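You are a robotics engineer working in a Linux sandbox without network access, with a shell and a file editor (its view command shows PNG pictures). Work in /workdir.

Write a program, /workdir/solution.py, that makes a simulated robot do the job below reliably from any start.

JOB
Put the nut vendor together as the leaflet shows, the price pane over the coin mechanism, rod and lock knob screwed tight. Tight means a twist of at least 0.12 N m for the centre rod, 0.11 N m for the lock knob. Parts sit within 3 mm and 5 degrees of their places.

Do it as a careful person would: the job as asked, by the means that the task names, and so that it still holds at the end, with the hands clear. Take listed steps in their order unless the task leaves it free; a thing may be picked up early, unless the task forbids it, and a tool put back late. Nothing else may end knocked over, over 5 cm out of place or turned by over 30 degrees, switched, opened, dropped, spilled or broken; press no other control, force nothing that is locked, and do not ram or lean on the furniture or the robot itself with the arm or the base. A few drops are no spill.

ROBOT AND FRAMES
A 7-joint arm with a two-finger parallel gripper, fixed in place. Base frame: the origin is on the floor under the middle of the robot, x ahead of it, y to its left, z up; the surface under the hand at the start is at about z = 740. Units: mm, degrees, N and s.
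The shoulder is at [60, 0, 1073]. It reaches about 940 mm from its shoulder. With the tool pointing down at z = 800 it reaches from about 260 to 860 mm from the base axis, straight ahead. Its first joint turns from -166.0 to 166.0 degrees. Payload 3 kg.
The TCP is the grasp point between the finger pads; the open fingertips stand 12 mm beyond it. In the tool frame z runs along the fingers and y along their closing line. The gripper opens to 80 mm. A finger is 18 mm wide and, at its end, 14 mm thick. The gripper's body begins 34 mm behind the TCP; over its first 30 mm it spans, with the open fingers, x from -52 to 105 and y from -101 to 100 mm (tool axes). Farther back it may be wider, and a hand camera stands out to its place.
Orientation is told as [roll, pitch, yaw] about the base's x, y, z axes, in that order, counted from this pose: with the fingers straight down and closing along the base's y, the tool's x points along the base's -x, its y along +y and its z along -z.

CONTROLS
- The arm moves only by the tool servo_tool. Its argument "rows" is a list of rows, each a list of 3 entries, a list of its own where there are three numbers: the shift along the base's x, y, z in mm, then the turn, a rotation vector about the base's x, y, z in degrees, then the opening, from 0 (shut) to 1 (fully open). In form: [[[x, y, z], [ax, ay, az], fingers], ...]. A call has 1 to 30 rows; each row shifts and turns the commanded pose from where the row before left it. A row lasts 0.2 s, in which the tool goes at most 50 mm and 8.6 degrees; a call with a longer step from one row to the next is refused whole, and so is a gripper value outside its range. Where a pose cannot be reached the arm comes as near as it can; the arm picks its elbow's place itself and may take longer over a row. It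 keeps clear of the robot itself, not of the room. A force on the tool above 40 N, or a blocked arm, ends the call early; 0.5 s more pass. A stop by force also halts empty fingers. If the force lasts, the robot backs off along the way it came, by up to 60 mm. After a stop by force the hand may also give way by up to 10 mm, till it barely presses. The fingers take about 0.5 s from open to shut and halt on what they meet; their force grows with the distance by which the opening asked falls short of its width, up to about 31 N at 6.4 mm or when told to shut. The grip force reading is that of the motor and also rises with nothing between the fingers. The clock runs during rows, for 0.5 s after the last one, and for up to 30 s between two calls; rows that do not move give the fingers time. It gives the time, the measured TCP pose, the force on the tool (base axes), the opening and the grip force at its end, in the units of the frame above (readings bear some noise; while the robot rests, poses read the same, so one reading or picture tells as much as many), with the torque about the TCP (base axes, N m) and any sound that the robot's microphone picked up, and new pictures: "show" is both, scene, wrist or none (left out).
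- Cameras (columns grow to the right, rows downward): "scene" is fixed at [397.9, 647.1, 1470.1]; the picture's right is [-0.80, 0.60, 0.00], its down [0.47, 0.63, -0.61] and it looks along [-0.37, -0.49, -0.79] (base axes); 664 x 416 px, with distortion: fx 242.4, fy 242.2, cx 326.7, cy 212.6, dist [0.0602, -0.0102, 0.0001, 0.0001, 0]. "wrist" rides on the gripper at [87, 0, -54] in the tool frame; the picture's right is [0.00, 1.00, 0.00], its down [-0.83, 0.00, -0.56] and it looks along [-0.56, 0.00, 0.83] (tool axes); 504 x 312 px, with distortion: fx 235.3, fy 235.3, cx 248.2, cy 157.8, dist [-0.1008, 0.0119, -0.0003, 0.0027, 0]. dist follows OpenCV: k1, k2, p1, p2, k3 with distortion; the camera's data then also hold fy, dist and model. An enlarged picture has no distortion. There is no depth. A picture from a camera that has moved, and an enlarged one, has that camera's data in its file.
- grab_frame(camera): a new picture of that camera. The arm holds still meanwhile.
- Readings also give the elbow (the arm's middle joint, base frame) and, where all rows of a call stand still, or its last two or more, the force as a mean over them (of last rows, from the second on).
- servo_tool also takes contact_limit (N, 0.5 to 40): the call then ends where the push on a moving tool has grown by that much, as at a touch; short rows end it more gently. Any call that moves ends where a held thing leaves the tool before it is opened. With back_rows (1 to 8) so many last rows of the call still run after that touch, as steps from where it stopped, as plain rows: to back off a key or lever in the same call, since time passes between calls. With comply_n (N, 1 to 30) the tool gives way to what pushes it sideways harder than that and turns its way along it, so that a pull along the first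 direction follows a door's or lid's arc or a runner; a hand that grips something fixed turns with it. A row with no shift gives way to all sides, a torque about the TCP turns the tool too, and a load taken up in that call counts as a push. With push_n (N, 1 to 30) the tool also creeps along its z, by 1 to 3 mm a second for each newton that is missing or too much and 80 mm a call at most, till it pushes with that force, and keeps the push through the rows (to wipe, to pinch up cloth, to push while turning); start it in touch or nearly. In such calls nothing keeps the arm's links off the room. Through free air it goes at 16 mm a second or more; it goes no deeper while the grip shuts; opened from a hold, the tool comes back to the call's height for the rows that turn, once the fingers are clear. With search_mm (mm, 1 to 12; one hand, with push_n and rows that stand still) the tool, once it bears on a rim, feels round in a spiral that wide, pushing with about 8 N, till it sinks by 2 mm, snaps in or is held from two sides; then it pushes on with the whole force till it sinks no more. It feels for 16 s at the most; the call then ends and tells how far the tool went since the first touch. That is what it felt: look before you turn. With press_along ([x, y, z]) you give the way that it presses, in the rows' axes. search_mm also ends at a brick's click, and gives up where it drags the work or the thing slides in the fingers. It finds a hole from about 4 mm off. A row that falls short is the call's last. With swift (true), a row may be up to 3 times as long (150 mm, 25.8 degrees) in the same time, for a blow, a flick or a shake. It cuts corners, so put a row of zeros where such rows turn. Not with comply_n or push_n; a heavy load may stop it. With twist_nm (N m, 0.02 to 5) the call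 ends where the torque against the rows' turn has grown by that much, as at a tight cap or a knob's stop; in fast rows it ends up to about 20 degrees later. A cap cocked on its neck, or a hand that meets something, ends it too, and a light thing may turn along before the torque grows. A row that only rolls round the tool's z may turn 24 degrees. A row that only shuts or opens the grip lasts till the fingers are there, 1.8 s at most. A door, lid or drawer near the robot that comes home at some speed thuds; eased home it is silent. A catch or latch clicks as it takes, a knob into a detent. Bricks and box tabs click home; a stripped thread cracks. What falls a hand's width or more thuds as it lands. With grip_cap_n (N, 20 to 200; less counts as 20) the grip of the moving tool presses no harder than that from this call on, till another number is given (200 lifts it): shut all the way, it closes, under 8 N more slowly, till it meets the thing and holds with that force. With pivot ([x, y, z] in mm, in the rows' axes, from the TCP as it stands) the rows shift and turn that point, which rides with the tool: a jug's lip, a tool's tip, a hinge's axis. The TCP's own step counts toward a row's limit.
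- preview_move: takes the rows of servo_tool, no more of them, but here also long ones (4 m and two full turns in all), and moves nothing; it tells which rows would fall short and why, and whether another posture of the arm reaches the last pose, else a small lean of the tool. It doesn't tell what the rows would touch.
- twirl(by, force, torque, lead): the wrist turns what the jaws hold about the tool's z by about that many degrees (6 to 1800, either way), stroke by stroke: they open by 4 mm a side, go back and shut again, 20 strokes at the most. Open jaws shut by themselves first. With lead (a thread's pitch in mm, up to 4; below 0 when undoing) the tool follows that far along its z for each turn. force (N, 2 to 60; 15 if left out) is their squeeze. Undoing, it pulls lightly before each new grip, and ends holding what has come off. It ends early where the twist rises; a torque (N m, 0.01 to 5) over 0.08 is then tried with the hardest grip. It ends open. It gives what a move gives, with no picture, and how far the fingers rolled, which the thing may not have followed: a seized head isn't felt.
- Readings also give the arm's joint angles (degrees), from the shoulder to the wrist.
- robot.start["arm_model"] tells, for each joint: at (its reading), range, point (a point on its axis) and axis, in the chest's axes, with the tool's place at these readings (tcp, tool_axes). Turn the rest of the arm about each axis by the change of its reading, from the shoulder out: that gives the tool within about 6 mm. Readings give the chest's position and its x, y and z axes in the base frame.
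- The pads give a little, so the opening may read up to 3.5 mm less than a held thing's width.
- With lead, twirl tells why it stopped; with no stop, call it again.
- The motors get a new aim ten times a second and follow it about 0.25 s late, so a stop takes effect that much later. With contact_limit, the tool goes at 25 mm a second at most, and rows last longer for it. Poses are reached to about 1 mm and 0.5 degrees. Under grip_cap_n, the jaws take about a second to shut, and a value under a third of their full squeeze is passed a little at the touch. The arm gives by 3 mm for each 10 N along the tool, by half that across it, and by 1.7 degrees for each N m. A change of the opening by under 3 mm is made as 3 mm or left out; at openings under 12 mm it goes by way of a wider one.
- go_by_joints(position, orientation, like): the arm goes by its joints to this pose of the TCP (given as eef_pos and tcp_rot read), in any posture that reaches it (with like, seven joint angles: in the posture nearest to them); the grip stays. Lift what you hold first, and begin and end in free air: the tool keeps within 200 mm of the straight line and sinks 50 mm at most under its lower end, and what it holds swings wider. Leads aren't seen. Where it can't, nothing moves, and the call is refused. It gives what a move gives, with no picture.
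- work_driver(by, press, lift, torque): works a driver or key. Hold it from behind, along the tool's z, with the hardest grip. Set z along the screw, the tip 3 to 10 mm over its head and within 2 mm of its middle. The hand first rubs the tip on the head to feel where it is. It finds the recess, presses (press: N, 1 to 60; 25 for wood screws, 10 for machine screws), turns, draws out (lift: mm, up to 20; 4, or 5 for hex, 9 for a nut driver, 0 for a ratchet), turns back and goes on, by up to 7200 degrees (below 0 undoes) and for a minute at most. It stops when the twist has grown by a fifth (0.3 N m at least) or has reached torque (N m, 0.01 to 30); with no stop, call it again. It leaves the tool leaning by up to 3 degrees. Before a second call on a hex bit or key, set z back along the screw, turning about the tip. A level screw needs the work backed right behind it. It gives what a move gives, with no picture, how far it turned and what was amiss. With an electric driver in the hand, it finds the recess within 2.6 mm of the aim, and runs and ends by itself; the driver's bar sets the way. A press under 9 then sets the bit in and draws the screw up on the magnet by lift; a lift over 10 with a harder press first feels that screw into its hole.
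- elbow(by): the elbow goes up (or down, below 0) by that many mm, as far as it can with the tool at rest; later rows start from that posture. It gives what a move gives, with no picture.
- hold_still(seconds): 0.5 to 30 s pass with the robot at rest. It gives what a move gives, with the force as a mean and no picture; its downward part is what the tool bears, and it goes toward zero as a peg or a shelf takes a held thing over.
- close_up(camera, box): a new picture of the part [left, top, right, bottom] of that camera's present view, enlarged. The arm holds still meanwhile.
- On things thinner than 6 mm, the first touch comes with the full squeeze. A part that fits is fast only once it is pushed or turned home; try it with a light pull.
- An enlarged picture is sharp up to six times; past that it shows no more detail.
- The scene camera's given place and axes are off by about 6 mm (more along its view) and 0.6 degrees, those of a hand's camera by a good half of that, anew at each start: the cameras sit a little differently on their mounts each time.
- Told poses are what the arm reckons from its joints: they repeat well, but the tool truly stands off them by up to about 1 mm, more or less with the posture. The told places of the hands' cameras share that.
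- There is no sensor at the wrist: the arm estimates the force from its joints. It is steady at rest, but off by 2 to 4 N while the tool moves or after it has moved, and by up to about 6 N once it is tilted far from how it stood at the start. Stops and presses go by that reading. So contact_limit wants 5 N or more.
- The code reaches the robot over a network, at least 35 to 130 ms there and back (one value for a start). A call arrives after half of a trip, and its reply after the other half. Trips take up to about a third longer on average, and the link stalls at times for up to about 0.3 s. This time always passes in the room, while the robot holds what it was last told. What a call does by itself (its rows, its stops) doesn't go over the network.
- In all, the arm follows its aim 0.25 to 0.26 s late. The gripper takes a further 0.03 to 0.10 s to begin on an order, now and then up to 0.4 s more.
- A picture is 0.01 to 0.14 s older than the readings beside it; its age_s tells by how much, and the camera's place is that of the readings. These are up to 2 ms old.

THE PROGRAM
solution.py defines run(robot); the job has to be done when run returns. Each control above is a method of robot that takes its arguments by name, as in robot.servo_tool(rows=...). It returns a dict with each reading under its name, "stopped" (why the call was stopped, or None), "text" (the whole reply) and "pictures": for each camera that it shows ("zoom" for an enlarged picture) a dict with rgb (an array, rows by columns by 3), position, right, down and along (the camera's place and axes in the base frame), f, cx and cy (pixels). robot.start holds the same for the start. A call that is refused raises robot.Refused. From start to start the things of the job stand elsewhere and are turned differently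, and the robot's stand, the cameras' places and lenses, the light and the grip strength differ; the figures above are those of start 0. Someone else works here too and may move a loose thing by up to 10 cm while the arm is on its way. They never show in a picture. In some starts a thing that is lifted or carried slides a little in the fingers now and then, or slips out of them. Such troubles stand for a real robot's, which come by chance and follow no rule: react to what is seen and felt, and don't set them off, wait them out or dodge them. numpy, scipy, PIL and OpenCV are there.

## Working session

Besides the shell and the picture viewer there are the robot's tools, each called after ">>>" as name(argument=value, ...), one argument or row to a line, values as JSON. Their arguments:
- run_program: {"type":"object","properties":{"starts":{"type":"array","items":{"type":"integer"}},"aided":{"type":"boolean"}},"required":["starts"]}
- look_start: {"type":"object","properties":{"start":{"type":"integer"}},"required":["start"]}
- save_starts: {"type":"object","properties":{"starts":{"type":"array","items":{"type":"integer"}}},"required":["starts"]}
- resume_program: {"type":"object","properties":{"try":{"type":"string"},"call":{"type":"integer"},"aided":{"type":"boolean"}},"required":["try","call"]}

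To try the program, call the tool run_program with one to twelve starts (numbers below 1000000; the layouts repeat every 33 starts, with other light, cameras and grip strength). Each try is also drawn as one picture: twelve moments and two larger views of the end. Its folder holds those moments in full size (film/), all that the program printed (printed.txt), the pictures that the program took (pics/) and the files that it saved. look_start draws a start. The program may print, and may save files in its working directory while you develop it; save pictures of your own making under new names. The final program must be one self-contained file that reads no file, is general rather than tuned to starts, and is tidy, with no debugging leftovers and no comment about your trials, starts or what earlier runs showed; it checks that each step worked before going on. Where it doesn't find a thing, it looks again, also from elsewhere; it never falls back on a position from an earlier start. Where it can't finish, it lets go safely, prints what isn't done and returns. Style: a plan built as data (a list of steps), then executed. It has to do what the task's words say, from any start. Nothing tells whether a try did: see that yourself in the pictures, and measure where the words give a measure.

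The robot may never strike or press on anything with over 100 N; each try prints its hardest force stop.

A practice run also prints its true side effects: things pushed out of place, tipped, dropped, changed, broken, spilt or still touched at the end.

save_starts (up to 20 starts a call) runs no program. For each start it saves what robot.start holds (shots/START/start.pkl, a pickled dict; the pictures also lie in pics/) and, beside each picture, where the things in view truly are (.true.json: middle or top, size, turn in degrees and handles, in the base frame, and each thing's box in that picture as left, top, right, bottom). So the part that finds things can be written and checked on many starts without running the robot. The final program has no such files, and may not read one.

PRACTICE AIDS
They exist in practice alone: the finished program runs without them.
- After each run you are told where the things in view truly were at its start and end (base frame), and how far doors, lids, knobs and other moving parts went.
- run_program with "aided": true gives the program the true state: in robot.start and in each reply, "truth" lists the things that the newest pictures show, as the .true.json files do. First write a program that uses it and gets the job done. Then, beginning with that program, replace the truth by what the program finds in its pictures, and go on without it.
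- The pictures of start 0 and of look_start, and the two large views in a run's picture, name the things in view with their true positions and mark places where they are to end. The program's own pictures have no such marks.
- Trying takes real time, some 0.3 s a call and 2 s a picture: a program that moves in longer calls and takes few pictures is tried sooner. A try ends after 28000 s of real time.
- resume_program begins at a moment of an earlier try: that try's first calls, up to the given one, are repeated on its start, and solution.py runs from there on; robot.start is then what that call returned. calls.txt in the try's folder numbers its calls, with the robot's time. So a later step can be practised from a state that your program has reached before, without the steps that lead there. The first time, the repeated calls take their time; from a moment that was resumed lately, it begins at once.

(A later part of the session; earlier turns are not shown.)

```bash
cd /workdir && cat dev/p1_geom.py dev/p3_parts.py
```

```text
import contextlib
import functools
import itertools
from collections import namedtuple

import cv2
import numpy as np
from scipy.spatial.transform import Rotation

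TABLE = 740.0
UP = np.array([0.0, 0.0, 1.0])


# ---------------------------------------------------------------- poses

def pose(x=0.0, y=0.0, z=0.0, yaw=0.0):
    c, s = np.cos(np.radians(yaw)), np.sin(np.radians(yaw))
    return np.array([[c, -s, 0, x], [s, c, 0, y], [0, 0, 1, z], [0, 0, 0, 1.0]])


def frame(rot=np.eye(3), at=(0, 0, 0)):
    T = np.eye(4)
    T[:3, :3], T[:3, 3] = rot, at
    return T


def turn(vector):
    return Rotation.from_rotvec(np.asarray(vector, float), degrees=True).as_matrix()


def turn_between(A, B):
    """Rotation vector (degrees, base axes) that takes pose A's axes to pose B's."""
    return Rotation.from_matrix(B[:3, :3] @ A[:3, :3].T).as_rotvec(degrees=True)


def inv(T):
    return frame(T[:3, :3].T, -T[:3, :3].T @ T[:3, 3])


def apply(T, points):
    return np.asarray(points, float) @ T[:3, :3].T + T[:3, 3]


def shifted(T, by):
    return frame(T[:3, :3], T[:3, 3] + by)


def nudged(T, step, about):
    """T shifted by step[:3] and turned by step[3:] (degrees) about a point."""
    R = turn(step[3:])
    return frame(R @ T[:3, :3], about + R @ (T[:3, 3] - about) + step[:3])


def upright(T, z):
    """T standing level at the height z."""
    return pose(T[0, 3], T[1, 3], z, yaw_of(T))


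def yaw_of(T):
    return np.degrees(np.arctan2(T[1, 0] - T[0, 1], T[0, 0] + T[1, 1]))


def lean_of(T):
    return np.degrees(np.arccos(np.clip(T[2, 2], -1, 1)))


def wrap(angle, period=360.0):
    return (angle + period / 2) % period - period / 2


def norm(v):
    return np.linalg.norm(v, axis=-1)


def unit(v):
    return v / np.maximum(norm(v), 1e-9)[..., None]


# ---------------------------------------------------------------- shapes

class Prism:
    """An upright prism, round or with a convex outline; a hole if cut."""

    def __init__(self, z0, z1, outline=None, centre=None, radius=None, cut=False, edges="tbs"):
        self.z0, self.z1, self.cut, self.edges = z0, z1, cut, edges
        self.outline, self.centre, self.radius = outline, centre, radius
        if outline is not None:
            side = unit(np.roll(outline, -1, 0) - outline)
            self.normals = np.c_[side[:, 1], -side[:, 0]]
            self.offsets = (self.normals * outline).sum(1)
        else:
            angles = np.arange(16) * np.pi / 8
            outline = centre + radius * np.c_[np.cos(angles), np.sin(angles)]
        self.corners = np.array([(x, y, z) for x, y in outline for z in (z0, z1)])
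        self.low, self.high = self.corners.min(0), self.corners.max(0)

    def holds(self, p):
        inside = (p[:, 2] >= self.z0) & (p[:, 2] <= self.z1)
        q = p[inside, :2]
        if self.outline is None:
            inside[inside] = ((q - self.centre) ** 2).sum(1) <= self.radius ** 2
        else:
            inside[inside] = (q @ self.normals.T <= self.offsets).all(1)
        return inside

    def samples(self, gap, edges):
        """Points and directions along the top (t), bottom (b) and upright (s) edges."""
        def line(a, b):
            n = min(int(norm(b - a) / gap + 0.937), 70 if a[2] == b[2] else 40)
            share = (np.arange(n) + 0.5)[:, None] / max(n, 1)
            return np.c_[a + share * (b - a), np.tile(unit(b - a), (n, 1))]

        out = [np.zeros((0, 6))]
        for z in [z for key, z in (("t", self.z1), ("b", self.z0)) if key in edges]:
            if self.outline is None:
                n = max(16, int(2 * np.pi * self.radius / gap + 0.437))
                a = (np.arange(n) + 0.5) * 2 * np.pi / n
                ring = self.centre + self.radius * np.c_[np.cos(a), np.sin(a)]
                out.append(np.c_[ring, np.full(n, z), -np.sin(a), np.cos(a), np.zeros(n)])
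            else:
                out += [line(np.r_[a, z], np.r_[b, z]) for a, b in zip(self.outline, np.roll(self.outline, -1, 0))]
        if self.outline is not None and "s" in edges:
            out += [line(np.r_[a, self.z0], np.r_[a, self.z1]) for a in self.outline]
        return np.vstack(out)


def block(x0, x1, y0, y1, z0, z1, **more):
    (x0, x1), (y0, y1) = sorted((x0, x1)), sorted((y0, y1))
    return Prism(z0, z1, outline=np.array([[x0, y0], [x1, y0], [x1, y1], [x0, y1]], float), **more)


def square(side, z0, z1, x=0.0, y=0.0, **more):
    return block(x - side / 2, x + side / 2, y - side / 2, y + side / 2, z0, z1, **more)


def disc(diameter, z0, z1, x=0.0, y=0.0, **more):
    return Prism(z0, z1, centre=np.array([x, y], float), radius=diameter / 2, **more)


class Shape:
    """Prisms added and cut in their order, with the outer edges that a picture can show."""

    def __init__(self, prisms, gap=2.0, clear=False):
        self.prisms, self.gap, self.clear = prisms, gap, clear
        solid = [p for p in prisms if not p.cut]
        self.low, self.high = np.min([p.low for p in solid], 0), np.max([p.high for p in solid], 0)
        self.middle = (self.low + self.high) / 2
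        self.corners = np.array(list(itertools.product(*zip(self.low, self.high))))
        self.points, self.tangents, self.outward = self.outer([p.samples(gap, p.edges) for p in prisms])
        self.rims = self.outer([p.samples(max(gap, 2.5), "t") for p in prisms])[0]

    def outer(self, samples):
        """Those edge samples that lie on a convex edge: their points, directions and outward normals."""
        p, t = np.hsplit(np.vstack(samples), 2)
        a = unit(np.cross(t, np.where(np.abs(t[:, 2:]) > 0.5, [0.8, 0.6, 0], UP)))
        angles = np.radians(np.arange(16) * 22.5 + 11)[:, None, None]
        ring = np.cos(angles) * a + np.sin(angles) * np.cross(t, a)
        filled = self.holds((p + 0.2 * ring).reshape(-1, 3)).reshape(16, -1)
        kept = (filled.sum(0) > 0) & (filled.sum(0) < 7)
        return p[kept], t[kept], -unit((ring * filled[..., None]).sum(0))[kept]

    def holds(self, p):
        inside = np.zeros(len(p), bool)
        for prism in self.prisms:
            inside[prism.holds(p)] = not prism.cut
        return inside

    def edges_from(self, eye):
        """The edges, with the flanks of round pieces as seen from the eye (own axes)."""
        out = [np.c_[self.points, self.tangents, self.outward]]
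        for c in self.prisms:
            if c.outline is None and not c.cut and "s" in c.edges:
                d = eye[:2] - c.centre
                if norm(d) > 2 * c.radius:
                    n = int((c.z1 - c.z0) / self.gap + 0.937)
                    z = c.z0 + (np.arange(n) + 0.5) / n * (c.z1 - c.z0)
                    for side in (-1, 1):
                        a = np.arctan2(d[1], d[0]) + side * np.arccos(c.radius / norm(d))
                        r = np.array([np.cos(a), np.sin(a)])
                        out.append(np.c_[np.tile(c.centre + c.radius * r, (n, 1)), z, np.tile(np.r_[UP, r, 0], (n, 1))])
        out = np.vstack(out)
        return out[:, :3], out[:, 3:6], out[:, 6:]

    def hides(self, points, eye):
        """Which of the points this shape hides from the eye (own axes)."""
        hidden = np.zeros(len(points), bool)
        ray = unit(eye - points)
        ray[np.abs(ray) < 1e-9] = 1e-9
        a, b = (self.low - points) / ray, (self.high - points) / ray
        near = np.maximum(np.minimum(a, b).max(1), 0)
        far = np.minimum(np.maximum(a, b).min(1), norm(eye - points))
        through = np.flatnonzero(far > near)
        if len(through) and not self.clear:
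            steps = np.r_[0.1, 0.5, 1.0, np.arange(1.8, (far - near)[through].max(), 1.6)]
            along = near[through, None] + steps
            rows, cols = np.nonzero(along < far[through, None])
            hit = self.holds(points[through[rows]] + along[rows, cols, None] * ray[through[rows]])
            hidden[through[rows[hit]]] = True
        return hidden


# ---------------------------------------------------------------- the parts
# Each part's origin is on its underside; its front is its -y.

def body_shape():
    return Shape([square(141, 0, 8, edges=""), square(130.3, 8, 84.5, edges="ts"), square(120.1, 12, 84.5, cut=True, edges="t"),
                  block(-25.15, 25.15, -65.15, -60.05, 39.3, 84.5, cut=True),
                  block(-24, 24, -85, -65, 8, 34, edges=""), block(-60, 60, 12.4, 15.4, 12, 22, edges="t"),
                  disc(12, 12, 112.3), disc(6, 112.3, 128, edges="s")])


def mechanism_shape():
    return Shape([block(-29.85, 29.85, -6.05, -3.25, 0, 44, edges="ts"), block(-24.4, 24.4, -3.25, 2.5, 0, 44, edges="ts"),
                  block(-24.4, 24.4, 2.5, 3.3, 0, 35.8, edges=""), block(-29.85, 29.85, 3.3, 6.05, 0, 35.8, edges="ts"),
                  block(-18.5, 18.5, 6.05, 17.6, 0.5, 33), block(-16.3, 16.3, -19.5, -9.2, 13, 19.5, edges="t")], 1.2)


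def drawer_shape():
    return Shape([block(-57.7, 57.7, -20.15, 20.15, 0, 49.8, edges="t"),
                  block(-55.4, 55.4, -17.8, 17.8, 2, 49.8, cut=True, edges="t"), block(-1.9, 1.9, -17.3, 17.3, 2, 69.7)])


def deck_shape():
    return Shape([square(118, 0, 6.7, edges=""), square(130, 6.7, 26.8), disc(84.2, 10.9, 26.8, cut=True),
                  *[square(14.6, 10.9, 26.8, x, y, cut=True, edges="t") for x, y in CORNERS],
                  disc(12.8, 0, 10.9, cut=True, edges="t"), disc(20.6, 0, 10.9, 0, -27, cut=True, edges="t"),
                  disc(8, 26.8, 35, 0, -47), disc(4, 35, 42.5, 0, -47)])


def wheel_shape():
    return Shape([disc(81.7, 0, 13.7), disc(21.5, 13.7, 23.8), disc(13, 0, 23.8, cut=True, edges="t"),
                  *[disc(22.9, 0, 13.7, x, y, cut=True, edges="t") for x, y in POCKETS]], 1.5)


def sleeve_shape():
    return Shape([disc(22.1, 0, 12.1), disc(27.1, 12.1, 20.2), disc(21, 12.1, 20.2, cut=True, edges="t")], 1.0)


def cover_shape():
    arc = np.radians(np.linspace(-54.2, 54.2, 13) - 90)
    return Shape([disc(25.8, 0, 2.7), Prism(0, 2.7, np.vstack([[0, 0], 41 * np.c_[np.cos(arc), np.sin(arc)]]), edges="t"),
                  block(-6.9, 6.9, -52, -40, 0, 2.7), block(-1.75, 1.75, -38.6, -17.4, 2.7, 19.6),
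                  disc(7.1, 0, 2.7, cut=True, edges="t"), disc(5, 0, 2.7, 0, -47, cut=True, edges="t")], 1.0)


def rod_shape():
    return Shape([disc(16, 0, 79), disc(5.9, 79, 110, edges="s")], 1.0)


def post_shape():
    return Shape([square(5.8, 0, 110, edges="t"),
                  *[square(4.8, 0, 110, x, y) for x in (-4.5, 4.5) for y in (-4.5, 4.5)]], 0.6)


def pane_shape():
    return Shape([block(-51, 51, -1.5, 1.5, 0, 93)], clear=True)


def lid_shape():
    return Shape([square(132.9, 0, 10), disc(39.3, 10, 21.5), disc(7.4, 0, 21.5, cut=True, edges="t")])


def knob_shape():
    return Shape([disc(27.5, 0, 17, edges=""), disc(22, 17, 19.1, edges="t")], 0.7)


def post_rack_shape():
    return Shape([block(-55, 55, -75, 75, 0, 19.6), square(18, 5, 19.6, *ROD_HOLE, cut=True, edges="t"),
                  *[square(16.4, 5, 19.6, x, y, cut=True, edges="t") for x, y in POST_HOLES]])


def pane_rack_shape():
    return Shape([block(-62, 62, -75, 75, 0, 19.6),
                  *[block(-53, 53, y - 2.25, y + 2.25, 5, 19.6, cut=True, edges="t") for y in SLOTS]])


def leaflet_shape():
    """The leaning leaflet and its easel, as steps that begin at its lower edge."""
    return Shape([block(-220, 220, 0.5 * z - 10, 190, z, z + 15) for z in range(0, 270, 15)], 8.0)


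CORNERS = [(x, y) for x in (-54.6, 54.6) for y in (-54.6, 54.6)]
POCKETS = [(26.3 * np.cos(a), 26.3 * np.sin(a)) for a in np.radians([90, 210, 330])]
POST_HOLES = [(x, y) for x in (-28, 28) for y in (0, 50)]
ROD_HOLE = (0, -50)
SLOTS = (-54, -18, 18, 54)
CHAMFER = 2.0

# period: the turn after which the part looks the same (0 if round)
# patch: the width, length, middle's y and height of the coloured patch that it shows from above
Kind = namedtuple("Kind", "name shape period colour patch enough", defaults=(None, None, 0.5))

BODY = Kind("body", body_shape(), 360, "red", (130, 130, 0, 84))
MECHANISM = Kind("coin mechanism", mechanism_shape(), 360, "grey", (56, 26, 2, 33))
DRAWER = Kind("coin drawer", drawer_shape(), 180, "dark", (116, 40, 0, 50))
DECK = Kind("deck", deck_shape(), 360, "dark", (130, 130, 0, 27))
WHEEL = Kind("wheel", wheel_shape(), 120, "white", (74, 74, 0, 14))
SLEEVE = Kind("sleeve", sleeve_shape(), 0, "orange", (24, 24, 0, 18))
COVER = Kind("chute cover", cover_shape(), 360, "blue", (44, 44, -22, 3))
ROD = Kind("centre rod", rod_shape(), 0)
POST = Kind("post", post_shape(), 90)
PANE = Kind("clear pane", pane_shape(), 180)
PRICE_PANE = PANE._replace(name="price pane")
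LID = Kind("lid", lid_shape(), 90, "red", (133, 133, 0, 9))
KNOB = Kind("lock knob", knob_shape(), 0, "grey", (24, 24, 0, 18))
POST_RACK = Kind("post rack", post_rack_shape(), 360, "wood", (110, 150, 0, 19))
PANE_RACK = Kind("pane rack", pane_rack_shape(), 180, "wood", (124, 150, 0, 19))
LEAFLET = Kind("leaflet", leaflet_shape(), 360)


@functools.lru_cache(maxsize=None)
def finger_shape(opening):
    """Both fingers in the tool's frame."""
    pieces = ((9, 14.5, -5, 11.5), (10, 20, -11, -5), (11, 27, -34, -11))
    return Shape([block(-half, half, side * opening / 2, side * (opening / 2 + thick), z0, z1)
                  for side in (-1, 1) for half, thick, z0, z1 in pieces], 3.0)


PALM = Shape([block(-52, 105, -101, 101, -64, -34), block(-65, 110, -105, 105, -230, -64)], 12.0)
```

```bash
cd /workdir && cat dev/p4_arm.py dev/p6_grasp.py
```

```text
# ---------------------------------------------------------------- the arm

DOWN = np.diag([-1.0, 1.0, -1.0])
SHOULDER = np.array([60.0, 0.0, 1073.0])
NEAREST, FARTHEST = 222, 708


class Trouble(Exception):
    """A step did not go as it should."""


def tool_pose(at, yaw, tilt=0.0):
    """Fingers down at that yaw; a tilt above 0 raises the camera's side."""
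    return frame(turn((0, 0, yaw)) @ turn((0, tilt, 0)) @ DOWN, at)


def bearing(point):
    return np.degrees(np.arctan2(point[1], point[0] - SHOULDER[0]))


def radius(point):
    return np.hypot(point[0] - SHOULDER[0], point[1])


def heading(T):
    return np.degrees(np.arctan2(-T[0, 1], T[1, 1]))


def twist(T):
    """The tool's yaw against the arm's bearing, counted within the last joint's range."""
    return wrap(heading(T) - bearing(T[:3, 3]) - 45) + 45


def stretch(T):
    """The distance from the shoulder to the wrist that the pose takes."""
    d = T[:3, 3] - 207 * T[:3, 2] - SHOULDER
    along = d @ T[:3, 2]
    return np.hypot(norm(d - along * T[:3, 2]) - 88, along)


def reachable(T):
    return NEAREST < stretch(T) < FARTHEST and -98 < twist(T) < 188


def within_reach(T):
    """T, drawn in toward the arm's foot or pushed out from it as far as it has to be."""
    outward = unit((T[:3, 3] - SHOULDER) * (1, 1, 0))
    while stretch(T) > FARTHEST and radius(T[:3, 3]) > 300:
        T = shifted(T, -2 * outward)
    while stretch(T) < NEAREST:
        T = shifted(T, 2 * outward)
    return T


def sweep(A, B):
    """Poses from A to B round the arm's foot, turning the way that the wrist allows."""
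    ends = [np.array([radius(T[:3, 3]), bearing(T[:3, 3]), T[2, 3], twist(T)]) for T in (A, B)]
    leans = [Rotation.from_matrix(turn((0, 0, -heading(T))) @ T[:3, :3] @ DOWN).as_rotvec(degrees=True) for T in (A, B)]
    d = ends[1] - ends[0]
    length = norm(np.array([d[0], np.radians(d[1]) * max(ends[0][0], ends[1][0]), d[2]]))
    n = int(max(length / 42, norm(np.r_[d[1] + d[3], leans[1] - leans[0]]) / 7.8)) + 1
    out = []
    for share in np.arange(1, n + 1) / n:
        r, b, z, t = ends[0] + share * d
        lean = leans[0] + share * (leans[1] - leans[0])
        out.append(frame(turn((0, 0, b + t)) @ turn(lean) @ DOWN,
                         (SHOULDER[0] + r * np.cos(np.radians(b)), r * np.sin(np.radians(b)), z)))
    return out


def line(A, B, step=40.0):
    """Poses from A to B on a straight line."""
    move = np.r_[B[:3, 3] - A[:3, 3], turn_between(A, B)]
    n = int(max(norm(move[:3]) / step, norm(move[3:]) / min(7.8, step))) + 1
    return [nudged(A, move * k / n, A[:3, 3]) for k in range(1, n + 1)]


def eased(start, poses):
    """The poses with a slow first and last row; none if they go nowhere."""
    if norm(poses[-1][:3, 3] - start[:3, 3]) + norm(turn_between(start, poses[-1])) < 0.01:
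        return []
    first, last = (np.r_[B[:3, 3] - A[:3, 3], turn_between(A, B)] for A, B in ((start, poses[0]), ([start, *poses][-2], poses[-1])))
    return [nudged(start, 0.3 * first, start[:3, 3]), *poses[:-1], nudged(poses[-1], -0.3 * last, poses[-1][:3, 3]), poses[-1]]


class Arm:
    """Keeps the measured pose and the commanded one, and turns poses into rows."""

    def __init__(self, robot):
        self.robot, self.opening = robot, 80.0
        self.read(robot.start)
        self.aim = self.pose

    def read(self, reply):
        self.reply = reply
        self.pose = frame(Rotation.from_euler("xyz", reply["tcp_rot"], degrees=True).as_matrix() @ DOWN, reply["eef_pos"])
        self.width, self.force, self.joints = reply["width"], np.array(reply["force"]), reply["joint angles"]
        return reply["stopped"]

    @property
    def at(self):
        return self.pose[:3, 3]

    def rows(self, poses):
        return [[(B[:3, 3] - A[:3, 3]).tolist(), turn_between(A, B).tolist(), self.opening / 80]
                for A, B in zip([self.aim, *poses], poses)]

    def follow(self, poses, **options):
        """Goes through the poses; gives the reason if it was stopped."""
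        for k in range(0, len(poses), 30):
            stopped = self.read(self.robot.servo_tool(rows=self.rows(poses[k:k + 30]), **options))
            self.aim = poses[k:k + 30][-1]
            if stopped or "push_n" in options or norm(self.at - self.aim[:3, 3]) > 8:
                self.aim = self.pose
                return stopped
        return None

    def move(self, T, step=40.0, **options):
        return self.follow(line(self.aim, T, step), **options)

    def shift(self, by, step=40.0, **options):
        return self.move(shifted(self.aim, by), step, **options)

    def fingers(self, opening):
        self.opening = float(np.clip(opening, 0, 80))
        self.follow([self.aim])

    def twirl(self, by, torque, pitch):
        stopped = self.read(self.robot.twirl(by=by, force=20, torque=torque, lead=pitch))
        self.aim, self.opening = self.pose, self.width
        return stopped

    def wound_up(self, limit):
        """Whether the elbow has drifted to one side by more than the limit, or the wrist is past its working range."""
        drift = np.abs([self.joints[0] - bearing(self.at), self.joints[2]]).max()
        return drift > limit or not -105 < twist(self.pose) < 195 or abs(self.joints[6] + twist(self.pose)) > 120

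    def unwind(self, T):
        """Goes by the joints to a pose in free air, with the elbow straight up; in stages, if that is too wide a swing."""
        angles = Rotation.from_matrix(T[:3, :3] @ DOWN).as_euler("xyz", degrees=True).tolist()
        usual = np.array([bearing(T[:3, 3]), 0, 0, 120, 0, 60, -twist(T)])
        share = 1.0
        for _ in range(8):
            try:
                like = self.joints + share * (usual - self.joints)
                self.read(self.robot.go_by_joints(position=T[:3, 3].tolist(), orientation=angles, like=like.tolist()))
            except self.robot.Refused:
                share /= 2
                continue
            self.aim = self.pose
            if share == 1:
                return
            share = 1.0

    def error(self, T, point=(0, 0, 0)):
        """The shift of a point of the tool, and the turn, that are missing to the pose T."""
        return np.r_[apply(T, point) - apply(self.pose, point), turn_between(self.pose, T)]

    def corrected(self, T):
        """The aim that should bring the tool to T, given how far it now lags its aim."""
        return nudged(T, self.error(self.aim), T[:3, 3])

    def land(self, T, point=(0, 0, 0), within=0.25, tries=5):
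        """Brings a point of the tool exactly to where the pose T has it.

        The joints stick on very small moves, so each correction comes down from a little hop.
        """
        for k in range(tries):
            error = self.error(T, point)
            if norm(error[:2]) <= within and abs(error[2]) <= 1.0 and norm(error[3:]) <= 0.5:
                break
            gain = np.where(np.abs(error) > 0.7, 1.0, 0.7)
            aim = nudged(self.aim, gain * error, apply(self.aim, point))
            stopped = self.follow([*line(self.aim, shifted(aim, 5 * UP)), shifted(aim, 2.5 * UP), aim])
            if stopped:
                return stopped
        return None


# ---------------------------------------------------------------- choosing a grasp

ANY = tuple(range(0, 360, 15))
TILTS = (0, 8, -8, 16, -16, 22, -22, 28, -28, 34, -34, 40, -40)
HOVER = 45.0

# at: the TCP on the part; yaws: the tool's yaws there; spare: how much wider than the part the fingers open
Grip = namedtuple("Grip", "at yaws width spare")

GRIPS = {
    MECHANISM.name: [Grip((0, -1.8, 49.3), (0, 180), 8.5, 14), Grip((0, 0, 40), (90, 270), 59.7, 14)],
    DRAWER.name: [Grip((0, 0, 66), (90, 270), 4, 16), Grip((0, 0, 46), (0, 180), 40.3, 14)],
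    DECK.name: [Grip((x, y, 24.5), yaws, 23.9, 11) for x, y, yaws in ((53, 0, (90, 270)), (-53, 0, (90, 270)), (0, 53, (0, 180)))],
    WHEEL.name: [Grip((0, 0, 27), ANY, 22.2, 14)],
    SLEEVE.name: [Grip((0, 0, 26.5), ANY, 27, 14)],
    COVER.name: [Grip((0, -28, 17), (90, 270), 3.4, 16)],
    ROD.name: [Grip((0, 0, 80), ANY, 16, 12)],
    POST.name: [Grip((0, 0, 107), (0, 90, 180, 270), 13.8, 12)],
    PANE.name: [Grip((0, 0, 89), (0, 180), 3, 15)],
    PRICE_PANE.name: [Grip((0, 0, 89), (0, 180), 3, 15)],
    LID.name: [Grip((0, 0, 23), (0, 90, 180, 270), 39.3, 14)],
    KNOB.name: [Grip((0, 0, 15), ANY, 27, 14)],
}

# tool: the tool's pose on the part; turn: the part's yaw on its seat; early: how far above it the part is let go
Grasp = namedtuple("Grasp", "cost grip tool turn early")


def grip_pose(grip, yaw, tilt):
    """The tool's pose on the part; tilted fingers reach no lower than upright ones."""
    T = tool_pose(grip.at, yaw, tilt)
    return shifted(T, (grip.at[2] - 11.5 - apply(T, [(-9, 0, 11.5), (9, 0, 11.5)])[:, 2].min()) * UP)


def release_opening(grip):
    return max(grip.width + 9, 12.5)


def clearance(T, opening, items, pads=True):
    """The least distance from the hand at T to the shapes and the table; below 0 if they meet."""
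    fingers = finger_shape(round(opening))
    boxes = [*PALM.prisms, *[p for p in fingers.prisms if pads or p.z1 < 0]]
    low, high = np.array([(p.low, p.high) for p in boxes]).transpose(1, 0, 2)
    tips = apply(T, np.vstack([p.corners for p in boxes]))
    least = tips[:, 2].min() - TABLE
    for shape, place in items:
        if norm(apply(place, shape.middle) - T[:3, 3]) > 190 + norm(shape.high - shape.middle):
            continue
        q = apply(inv(T) @ place, shape.rims)[:, None]
        beyond = np.maximum(low - q, q - high)
        least = min(least, (norm(np.maximum(beyond, 0)) + np.minimum(beyond.max(-1), 0)).min())
        for drop in (0, 1, 2, 4, 8):
            if drop < least + 1 and shape.holds(apply(inv(place), tips - drop * UP)).any():
                least = drop - 1
    return least


def strain(T, rise):
    """How awkward the arm is at T and `rise` above it; infinite if it cannot get there."""
    if not (reachable(T) and reachable(shifted(T, rise * UP))):
        return np.inf
    return max(0, stretch(T) - 670, 270 - stretch(T)) / 8 + max(0, abs(twist(T) - 45) - 110) / 12 + abs(twist(T)) / 150


def crowding(gap):
    return np.inf if gap < 0.4 else 6 / (gap + 1) if gap < 12 else 0.0


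def choose_grasp(kind, start, seat, entry, others, shunned=()):
    """The easiest grasp with which a part can be both taken at `start` and brought to its seat, or None."""
    period = kind.period or 15
    options = []
    for grip in GRIPS[kind.name]:
        for yaw, tilt in itertools.product(grip.yaws, TILTS):
            tool = grip_pose(grip, yaw, tilt)
            taking = strain(start @ tool, HOVER) + abs(tilt) / 5 + max(0, -tilt) / 10
            taking += 8 * sum(norm(turn_between(tool, old)) < 40 for old in shunned)
            for turned in np.arange(0, 360, period) if taking < np.inf else ():
                cost = taking + strain(seat @ pose(yaw=turned) @ tool, entry + 15)
                options.append((cost, grip, yaw, tilt, turned))

    @functools.lru_cache(maxsize=None)
    def at_pick(grip, yaw, tilt):
        T = start @ grip_pose(grip, yaw, tilt)
        own = clearance(T, grip.width + grip.spare, [(kind.shape, start)], pads=False)
        return crowding(min(own, clearance(T, grip.width + grip.spare, others)))

    @functools.lru_cache(maxsize=None)
    def at_seat(grip, yaw, tilt, turned):
        T = seat @ pose(yaw=turned) @ grip_pose(grip, yaw, tilt)
        return min((crowding(clearance(shifted(T, early * UP), release_opening(grip), others)) + 1.5 * early, early)
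                   for early in (0, 1, 2, 4, 7, 10) if early <= 0.3 * entry)

    best = None
    for cost, grip, yaw, tilt, turned in sorted(options):
        if cost >= (best.cost if best else np.inf):
            break
        if at_pick(grip, yaw, tilt) < np.inf:
            same = (grip, (yaw + turned) % 360, tilt, 0) if grip.yaws is ANY else (grip, yaw, tilt, turned)
            placing, early = at_seat(*same)
            cost += at_pick(grip, yaw, tilt) + placing
            if cost < (best.cost if best else np.inf):
                best = Grasp(cost, grip, grip_pose(grip, yaw, tilt), turned, early)
    return best
```

```bash
cd /workdir && cat dev/p5_bench.py
```

```text
# ---------------------------------------------------------------- finding things

CELL = 4.0


def colour_classes(view):
    """Masks of the picture's colours, judged against the green of the table."""
    log = np.log(np.maximum(view.smooth, 0) + 4)
    green = log[..., 1] - (log[..., 0] + log[..., 2]) / 2
    table = (green > 0.11) & (green < 0.27) & (np.abs(log[..., 0] - log[..., 2]) < 0.28)
    if table.mean() < 0.03:
        return None
    log = log - np.median(log[table], 0)
    a, b, light = log[..., 0] - log[..., 1], log[..., 2] - log[..., 1], log.max(-1)
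    plain = (a > 0.075) & (a < 0.33) & (b > 0.02) & (b < 0.35)
    return {"table": (np.abs(a) < 0.08) & (np.abs(b) < 0.08),
            "red": (a > 0.38) & (b > -0.1) & (b < 0.3),
            "orange": (b < -0.42) & (a > 0.3 - 0.2 * b),
            "yellow": (b < -0.65) & (a < 0.28 - 0.2 * b),
            "wood": (a > 0.26) & (a < 0.56) & (b < -0.06) & (b > -0.5),
            "blue": (b > 0.3) & (a < 0.08),
            "white": plain & (light > 0.3),
            "paper": plain & (light > -0.05),
            "dark": plain & (light < -0.08),
            "grey": plain | (light < -0.9)}


def silhouette(view, items):
    """A mask of the pixels that the shapes cover."""
    mask = np.zeros(view.rgb.shape[:2], np.uint8)
    for shape, T in items:
        for prism in shape.prisms:
            if not prism.cut:
                pixels = np.clip(view.project(apply(T, prism.corners)), -3000, 3000)
                cv2.fillConvexPoly(mask, cv2.convexHull(np.round(pixels).astype(np.int32)), 1)
    return cv2.dilate(mask, np.ones((5, 5), np.uint8)) > 0


def largest_patch(mask, opening):
    """The convex outline (cells) of a mask's largest piece."""
    mask = cv2.morphologyEx(mask.astype(np.uint8), cv2.MORPH_OPEN, np.ones((opening, opening), np.uint8))
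    contours = cv2.findContours(mask, cv2.RETR_EXTERNAL, cv2.CHAIN_APPROX_SIMPLE)[0]
    return cv2.convexHull(max(contours, key=cv2.contourArea)) if contours else None


class Chart:
    """What wide views show, laid out on a level grid round the robot."""

    ORIGIN, SIZE = np.array([-500.0, -1100.0]), (420, 550)

    def __init__(self, views, table=None):
        self.views = [(view, classes) for view, classes in zip(views, map(colour_classes, views)) if classes]
        self.xy = self.ORIGIN + CELL * np.stack(np.meshgrid(*map(np.arange, self.SIZE)), -1)
        self.table = table
        if table is None:
            self.table = np.zeros(self.xy.shape[:2], np.uint8)
            outline = largest_patch(self.layer("table", 0) > 0.4, 7)
            if outline is not None:
                cv2.fillConvexPoly(self.table, outline, 1)

    def layer(self, colour, height, others=()):
        """How surely each cell shows the colour at that height, leaving out what the others hide."""
        points = np.dstack([self.xy, np.full(self.xy.shape[:2], TABLE + height)])
        total, weight = np.zeros((2, *points.shape[:2]))
        for view, classes in self.views:
            free = ~silhouette(view, [*view.screens, *others])
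            pair = np.dstack([classes[colour] & free, free]).astype(np.float32)
            got = cv2.remap(pair, view.project(points).astype(np.float32), None, cv2.INTER_LINEAR)
            steep = unit(view.eye - points)[..., 2] ** 4
            total, weight = total + steep * got[..., 0], weight + steep * got[..., 1]
        return (total / (weight + 0.01)).astype(np.float32)

    def on_table(self, point):
        cell = np.round((point[:2] - self.ORIGIN) / CELL).astype(int)
        return (cell >= 0).all() and (cell < self.SIZE).all() and self.table[cell[1], cell[0]] > 0

    def candidates(self, kind, others, level, count=5):
        """Rough poses at which the colours suggest such a part, the likeliest first."""
        width, length, middle, height = kind.patch
        layer = self.layer(kind.colour, level - TABLE + height, others) * cv2.erode(self.table, np.ones((7, 7), np.uint8))
        half = int(np.hypot(width, length) / 2 / CELL) + 5
        offsets = CELL * np.stack(np.meshgrid(*[np.arange(-half, half + 1)] * 2), -1)
        yaws = np.arange(0, 90 if width == length else 180, 10)
        scores = []
        for yaw in yaws:
            beyond = (np.abs(offsets @ pose(yaw=yaw)[:2, :2]) - (width / 2, length / 2)).max(-1)
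            inside, ring = beyond <= 0, (beyond > 2) & (beyond < 16)
            scores.append(cv2.filter2D(layer, -1, inside / inside.sum() - 0.7 * ring / ring.sum()))
        best, yaw = np.max(scores, 0), yaws[np.argmax(scores, 0)]
        for _ in range(count):
            cell = np.unravel_index(best.argmax(), best.shape)
            if best[cell] < 0.08:
                return
            yield pose(*self.xy[cell], level, yaw[cell]) @ pose(0, -middle)
            best[norm(self.xy - self.xy[cell]) < 20 + 0.5 * max(width, length)] = 0

    def leaflet(self):
        """The pose of the leaflet's lower edge: the side of the largest sheet that faces the robot."""
        paper = ((self.layer("paper", 0) > 0.45) & (self.table > 0)).astype(np.uint8)
        outline = largest_patch(cv2.morphologyEx(paper, cv2.MORPH_CLOSE, np.ones((3, 3), np.uint8)), 3)
        if outline is None:
            return None
        corners = self.ORIGIN + CELL * cv2.approxPolyDP(outline, 3, True)[:, 0]
        sides = [((a + b) / 2, b - a) for a, b in zip(corners, np.roll(corners, -1, 0))]
        middle, along = max(sides, key=lambda side: np.linalg.det([side[1], unit(side[0] - SHOULDER[:2])]))
        return pose(*middle, TABLE, np.degrees(np.arctan2(along[1], along[0]))) if norm(along) > 200 else None


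class Thing:
    """A part, where it is believed to be, the level on which it stands and what it stands in."""

    def __init__(self, kind, T, level=TABLE, carrier=None):
        self.kind, self.shape, self.pose, self.level, self.carrier = kind, kind.shape, T, level, carrier

    @property
    def root(self):
        return self.carrier.root if self.carrier else self

    @property
    def middle(self):
        return apply(self.pose, self.shape.middle)

    @property
    def corners(self):
        return apply(self.pose, self.shape.corners)


def ring_pose(r, angle, z, tilt):
    return tool_pose((SHOULDER[0] + r * np.cos(np.radians(angle)), r * np.sin(np.radians(angle)), z), angle, tilt)


class Bench:
    """The arm, its camera and all that is known of the things on the table."""

    def __init__(self, robot):
        self.robot, self.arm = robot, Arm(robot)
        self.lens = robot.start["pictures"]["wrist"]
        self.camera = inv(self.arm.pose) @ View(self.lens).told
        self.mount = np.eye(4)
        self.things, self.chart = [], None
        self.held, self.in_hand = None, None

    def all(self, kind):
        return [thing for thing in self.things if thing.kind is kind]

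    def others(self, *left_out):
        """Shapes and poses of the things, but for the given ones."""
        if self.held:
            self.held.pose = self.arm.pose @ self.in_hand
        return [(thing.shape, thing.pose) for thing in self.things if thing not in left_out]

    def relocate(self, thing, T):
        """Notes a thing's new pose; what stands in it goes along."""
        for rider in self.things:
            if rider.carrier is thing:
                self.relocate(rider, T @ inv(thing.pose) @ rider.pose)
        thing.pose = T

    # ------------------------------------------------------------ moving

    def headroom(self, T):
        """How far the tool must rise from T to pass well over everything."""
        fingers = apply(T, finger_shape(round(self.arm.opening)).corners)
        pieces = [fingers, *[apply(T, prism.corners) for prism in PALM.prisms]]
        if self.held:
            pieces.append(apply(T @ self.in_hand, self.held.shape.corners))
        rise = TABLE + 25 - min(piece[:, 2].min() for piece in pieces)
        for shape, place in self.others(self.held):
            low, high = np.array([(p.low, p.high) for p in shape.prisms if not p.cut]).transpose(1, 0, 2)
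            for piece in pieces:
                q = apply(inv(place), piece)
                under = ((q.min(0) - 15 < high) & (q.max(0) + 15 > low))[:, :2].all(1)
                if under.any():
                    rise = max(rise, high[under, 2].max() + 18 - q[:, 2].min())
        return rise

    def route(self, goal):
        """Poses that lead up, over everything on the way, and down to the goal."""
        start = self.arm.aim
        level = max(start[2, 3], goal[2, 3])
        ends = [shifted(T, (level - T[2, 3]) * UP) for T in (start, goal)]
        rise = max(0, *[self.headroom(within_reach(T)) for T in sweep(*ends)])
        ends = [within_reach(shifted(T, rise * UP)) for T in ends]
        poses = []
        for leg in (line(start, ends[0]), [within_reach(T) for T in sweep(*ends)], line(ends[1], goal)):
            poses += eased((poses or [start])[-1], leg)
        return poses

    def unwind(self):
        """Rises well over everything and brings the joints back to their usual posture."""
        arm = self.arm
        clear = shifted(arm.aim, max(0, self.headroom(arm.aim)) * UP)
        high = shifted(arm.aim, (TABLE + (500 if self.held else 420) - arm.aim[2, 3]) * UP)
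        high = shifted(high, (np.clip(radius(arm.at), 400, 600) - radius(arm.at)) * unit((arm.at - SHOULDER) * (1, 1, 0)))
        arm.follow(eased(arm.aim, [*line(arm.aim, within_reach(clear)), *line(within_reach(clear), high)]))
        arm.unwind(nudged(high, np.r_[0, 0, 0, (45 - twist(high)) * UP], high[:3, 3]))

    def travel(self, goal):
        """Goes to the goal; if the arm falls short, it tries once more from its usual posture."""
        arm = self.arm
        for unwinding in (arm.wound_up(80 if self.held else 50), True):
            if unwinding:
                self.unwind()
            stopped = arm.follow(self.route(goal))
            if stopped:
                raise Trouble(f"the arm was stopped on its way ({stopped})")
            if norm(arm.error(goal)) < 6:
                return
        raise Trouble("the arm cannot get to its goal")

    def aimed(self, point, distance, turned, tilt):
        """The tool's pose whose camera looks at the point from that distance."""
        T = tool_pose((0, 0, 0), bearing(point) + turned, tilt)
        return shifted(T, point - apply(T @ self.camera, (0, 0, distance)))

    def overlook(self, point, turned=0):
        """Goes high over the point, to see it from as straight above as the arm allows."""
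        poses = [self.aimed(point, (TABLE + 420 - point[2]) / np.cos(np.radians(34 - tilt)), turned, tilt)
                 for tilt in (30, 22, 14, 6, -2, -10)]
        self.travel(within_reach(next((T for T in poses if stretch(T) < 660), poses[-1])))

    # ------------------------------------------------------------ looking

    def pixels(self, points):
        """Where the points lie in the hand camera's plain picture."""
        q = apply(inv(self.arm.pose @ self.camera @ self.mount), points)
        q = q[:, :2] / np.maximum(q[:, 2:], 20)
        square_radius = np.minimum((q ** 2).sum(1, keepdims=True), 2)
        k1, k2 = self.lens["dist"][:2]
        return q * (1 + k1 * square_radius + k2 * square_radius ** 2) * self.lens["f"] + (self.lens["cx"], self.lens["cy"])

    def picture(self, points=None, margin=8.0):
        """A view from the hand, enlarged so that it just holds the points with a margin (mm)."""
        size = np.array(self.lens["rgb"].shape[1::-1], float)
        middle, half = size / 2, size / 2
        if points is not None:
            around = margin * np.array([(1, 0, 0), (-1, 0, 0), (0, 1, 0), (0, -1, 0)])
            at = np.clip(self.pixels((points[:, None] + around).reshape(-1, 3)), 0, size)
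            half = size / 2 * np.clip((np.ptp(at, axis=0) / size).max(), 1 / 6, 1)
            middle = np.clip((at.min(0) + at.max(0)) / 2, half, size - half)
        box = np.clip(np.r_[middle - half, middle + half], 0, np.r_[size, size]).round(1).tolist()
        shot = self.robot.close_up(camera="wrist", box=box)["pictures"]["zoom"]
        return View(shot, self.mount, [(finger_shape(round(self.arm.width)), self.arm.pose)])

    def in_good_view(self, points):
        eye = self.arm.pose @ self.camera
        q = apply(inv(eye), points)
        steep = unit(eye[:3, 3] - points)[:, 2].min() > 0.8
        return steep and q[:, 2].min() > 150 and (np.abs(q[:, :2] / q[:, 2:] + (0, 0.12)) < (0.75, 0.38)).all()

    def inspect(self, kind, rough, others, turned=0):
        """Takes a close look at a place where such a part may stand."""
        corners = apply(rough, kind.shape.corners)
        if turned or not self.in_good_view(corners):
            self.overlook(corners.mean(0), turned)
        slack = ON_TABLE if self.all(BODY) else UNCALIBRATED
        return match(self.picture(corners, 30), kind, rough, 24, others, any_yaw=True, slack=slack)

    def find(self, kind, chart, others, turned=0, level=TABLE):
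        """The pose of such a part among what the chart suggests, or None."""
        for rough in chart.candidates(kind, others, level):
            found = self.inspect(kind, rough, others, turned)
            if found.share >= kind.enough and found.points > 30:
                return found.pose
        return None

    def draw_chart(self, offset=0):
        """Looks over the whole table, from an inner ring of places and then from an outer one."""
        views = []
        way = 1 if bearing(self.arm.at) < 0 else -1
        for angle in way * np.arange(-80, 81, 40) + offset:
            self.travel(ring_pose(400, angle, 1170, 20))
            views.append(self.picture())
        self.chart = Chart(views)
        for angle in way * np.arange(104, -105, -26) + offset:
            if self.chart.on_table(ring_pose(720, angle, 0, 0)[:3, 3]):
                self.travel(ring_pose(650, angle, 1130, 14))
                views.append(self.picture())
        self.chart = Chart(views)

    def calibrate(self, body):
        """Finds how the camera really sits on the hand, from views of the body from four sides."""
        views = []
        body.pose = upright(body.pose, TABLE)
        for turned, tilt, distance in ((170, 28, 285), (90, 0, 285), (10, -20, 285), (-80, 0, 285), (0, 25, 370)):
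            T = self.aimed(body.middle, distance, turned, tilt)
            T = T if reachable(T) else self.aimed(body.middle, distance, turned, tilt / 4 + 8)
            if reachable(T):
                self.travel(within_reach(shifted(T, max(0, self.headroom(T)) * UP)))
                views.append(self.picture(body.corners))
        seen = [match(view, BODY, body.pose, 14, slack=UNCALIBRATED).pose for view in views]

        def mount(values):
            return frame(turn(values[3:6]), values[:3])

        def place(k, values):
            T = shifted(nudged(body.pose, values[6:12], body.middle), values[12 + 3 * k:15 + 3 * k])
            return views[k].pose @ inv(views[k].told @ mount(values)) @ T

        slack = np.r_[3, 3, 3, 0.3, 0.3, 0.3, ON_TABLE, [0.25] * 3 * len(views)]
        values = np.r_[np.zeros(12), np.ravel([T[:3, 3] - body.pose[:3, 3] for T in seen])]
        items = [(view, body.shape, functools.partial(place, k), ()) for k, view in enumerate(views)]
        values, good, counts = adjust(items, slack, values, (6, 5, 4, 3, 2, 1.5, 1.5))
        if len(views) < 2 or good.sum() < 0.4 * counts.sum():
            raise Trouble("the camera could not be calibrated on the body")
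        self.mount, body.pose = mount(values), nudged(body.pose, values[6:12], body.middle)
        for view, _ in self.chart.views:
            view.pose = view.told @ self.mount

    def yellowness(self, pane, views):
        """The share of yellow where a pane at that pose would bear the price label."""
        label = apply(pane, [(x, 0, z) for x in range(-36, 37, 6) for z in range(50, 79, 4)])
        total, weight = 0.0, 0.02
        for view, classes in views:
            at = view.project(label)
            u, v = np.round(at[view.within(at) & ~view.hidden(label)]).astype(int).T
            facing = abs(unit(view.eye - label[0]) @ pane[:3, 1]) * view.scale(label[0]) / len(label)
            total, weight = total + facing * classes["yellow"][v, u].sum(), weight + facing * len(u)
        return total / weight

    def add(self, kind, T):
        """Notes a thing, and with a rack the parts that stand in it."""
        thing = Thing(kind, T)
        self.things.append(thing)
        if kind is POST_RACK:
            self.things += [Thing(POST, T @ pose(x, y, 5), TABLE + 5, thing) for x, y in POST_HOLES]
            self.things.append(Thing(ROD, T @ pose(*ROD_HOLE, 5), TABLE + 5, thing))
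        if kind is PANE_RACK:
            places = sorted((T @ pose(0, y, 5) for y in SLOTS), key=lambda at: -self.yellowness(at, self.chart.views))
            self.things += [Thing(PANE if k else PRICE_PANE, at, TABLE + 5, thing) for k, at in enumerate(places)]
        return thing

    def take_stock(self):
        """Finds all parts; what is missed is looked for again from other places."""
        missing = [BODY, LID, DECK, POST_RACK, PANE_RACK, DRAWER, WHEEL, COVER, SLEEVE, SLEEVE, SLEEVE, MECHANISM, KNOB]
        for offset, turned in ((0, 0), (13, 50), (-9, -50)):
            self.draw_chart(offset)
            leaflet = None if self.all(LEAFLET) else self.chart.leaflet()
            if leaflet is not None:
                self.add(LEAFLET, leaflet)
            for kind in list(missing):
                T = self.find(kind, self.chart, self.others(), turned)
                if T is not None:
                    missing.remove(kind)
                    thing = self.add(kind, T)
                    if kind is BODY:
                        self.calibrate(thing)
            if not missing:
                return
        raise Trouble("not found: " + ", ".join(kind.name for kind in missing))

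    def recheck(self, thing, span=6):
        """Looks at a thing where it should stand and notes its exact pose; False if it is not there, None if it is hidden."""
        view = self.picture(thing.corners, span + 2)
        found = match(view, thing.kind, upright(thing.pose, thing.level), span, self.others(thing))
        if found.points < 40:
            return None
        if found.share >= thing.kind.enough:
            self.relocate(thing, found.pose)
        return found.share >= thing.kind.enough

    def locate(self, thing):
        """Makes sure where a thing stands, with a free view of it."""
        self.overlook(thing.middle)
        if not self.recheck(thing, 12):
            self.seek(thing)

    def free_places(self, part):
        """Places on the table within easy reach where the part has room, the roomiest first."""
        places = [ring_pose(r, angle, TABLE, 0)[:3, 3] for r in (400, 460, 520, 580, 640) for angle in range(-100, 101, 8)]
        size = norm(part.shape.corners[:, :2]).max()
        places = [at for at in places if all(self.chart.on_table(at + (size + 30) * way) for way in (*np.eye(3), *-np.eye(3)))]

        def room(at):
            inside = [(apply(inv(T), at), shape) for shape, T in self.others(part)]
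            return min(norm(np.maximum(np.maximum(shape.low - q, q - shape.high), 0)[:2]) for q, shape in inside) - size

        return sorted((at for at in places if room(at) > 15), key=lambda at: norm(at - part.middle) / 10 - min(room(at), 90))

    def seek(self, thing):
        """Finds a thing that is not where it stood: near that place, else anywhere on the table."""
        group = [other for other in self.things if other.root is thing.root]
        for turned in (0, 70, -60, None):
            if turned is None:
                self.draw_chart(7)
            else:
                self.overlook(thing.middle, turned)
            chart = self.chart if turned is None else Chart([self.picture()], self.chart.table)
            T = self.find(thing.kind, chart, self.others(*group), turned or 0, thing.level)
            if T is not None:
                period = thing.kind.period or 1
                T = T @ pose(yaw=period * round((yaw_of(thing.pose) - yaw_of(T)) / period))
                self.relocate(thing.root, T @ inv(thing.pose) @ thing.root.pose)
                return
        raise Trouble(f"the {thing.kind.name} cannot be found")
```

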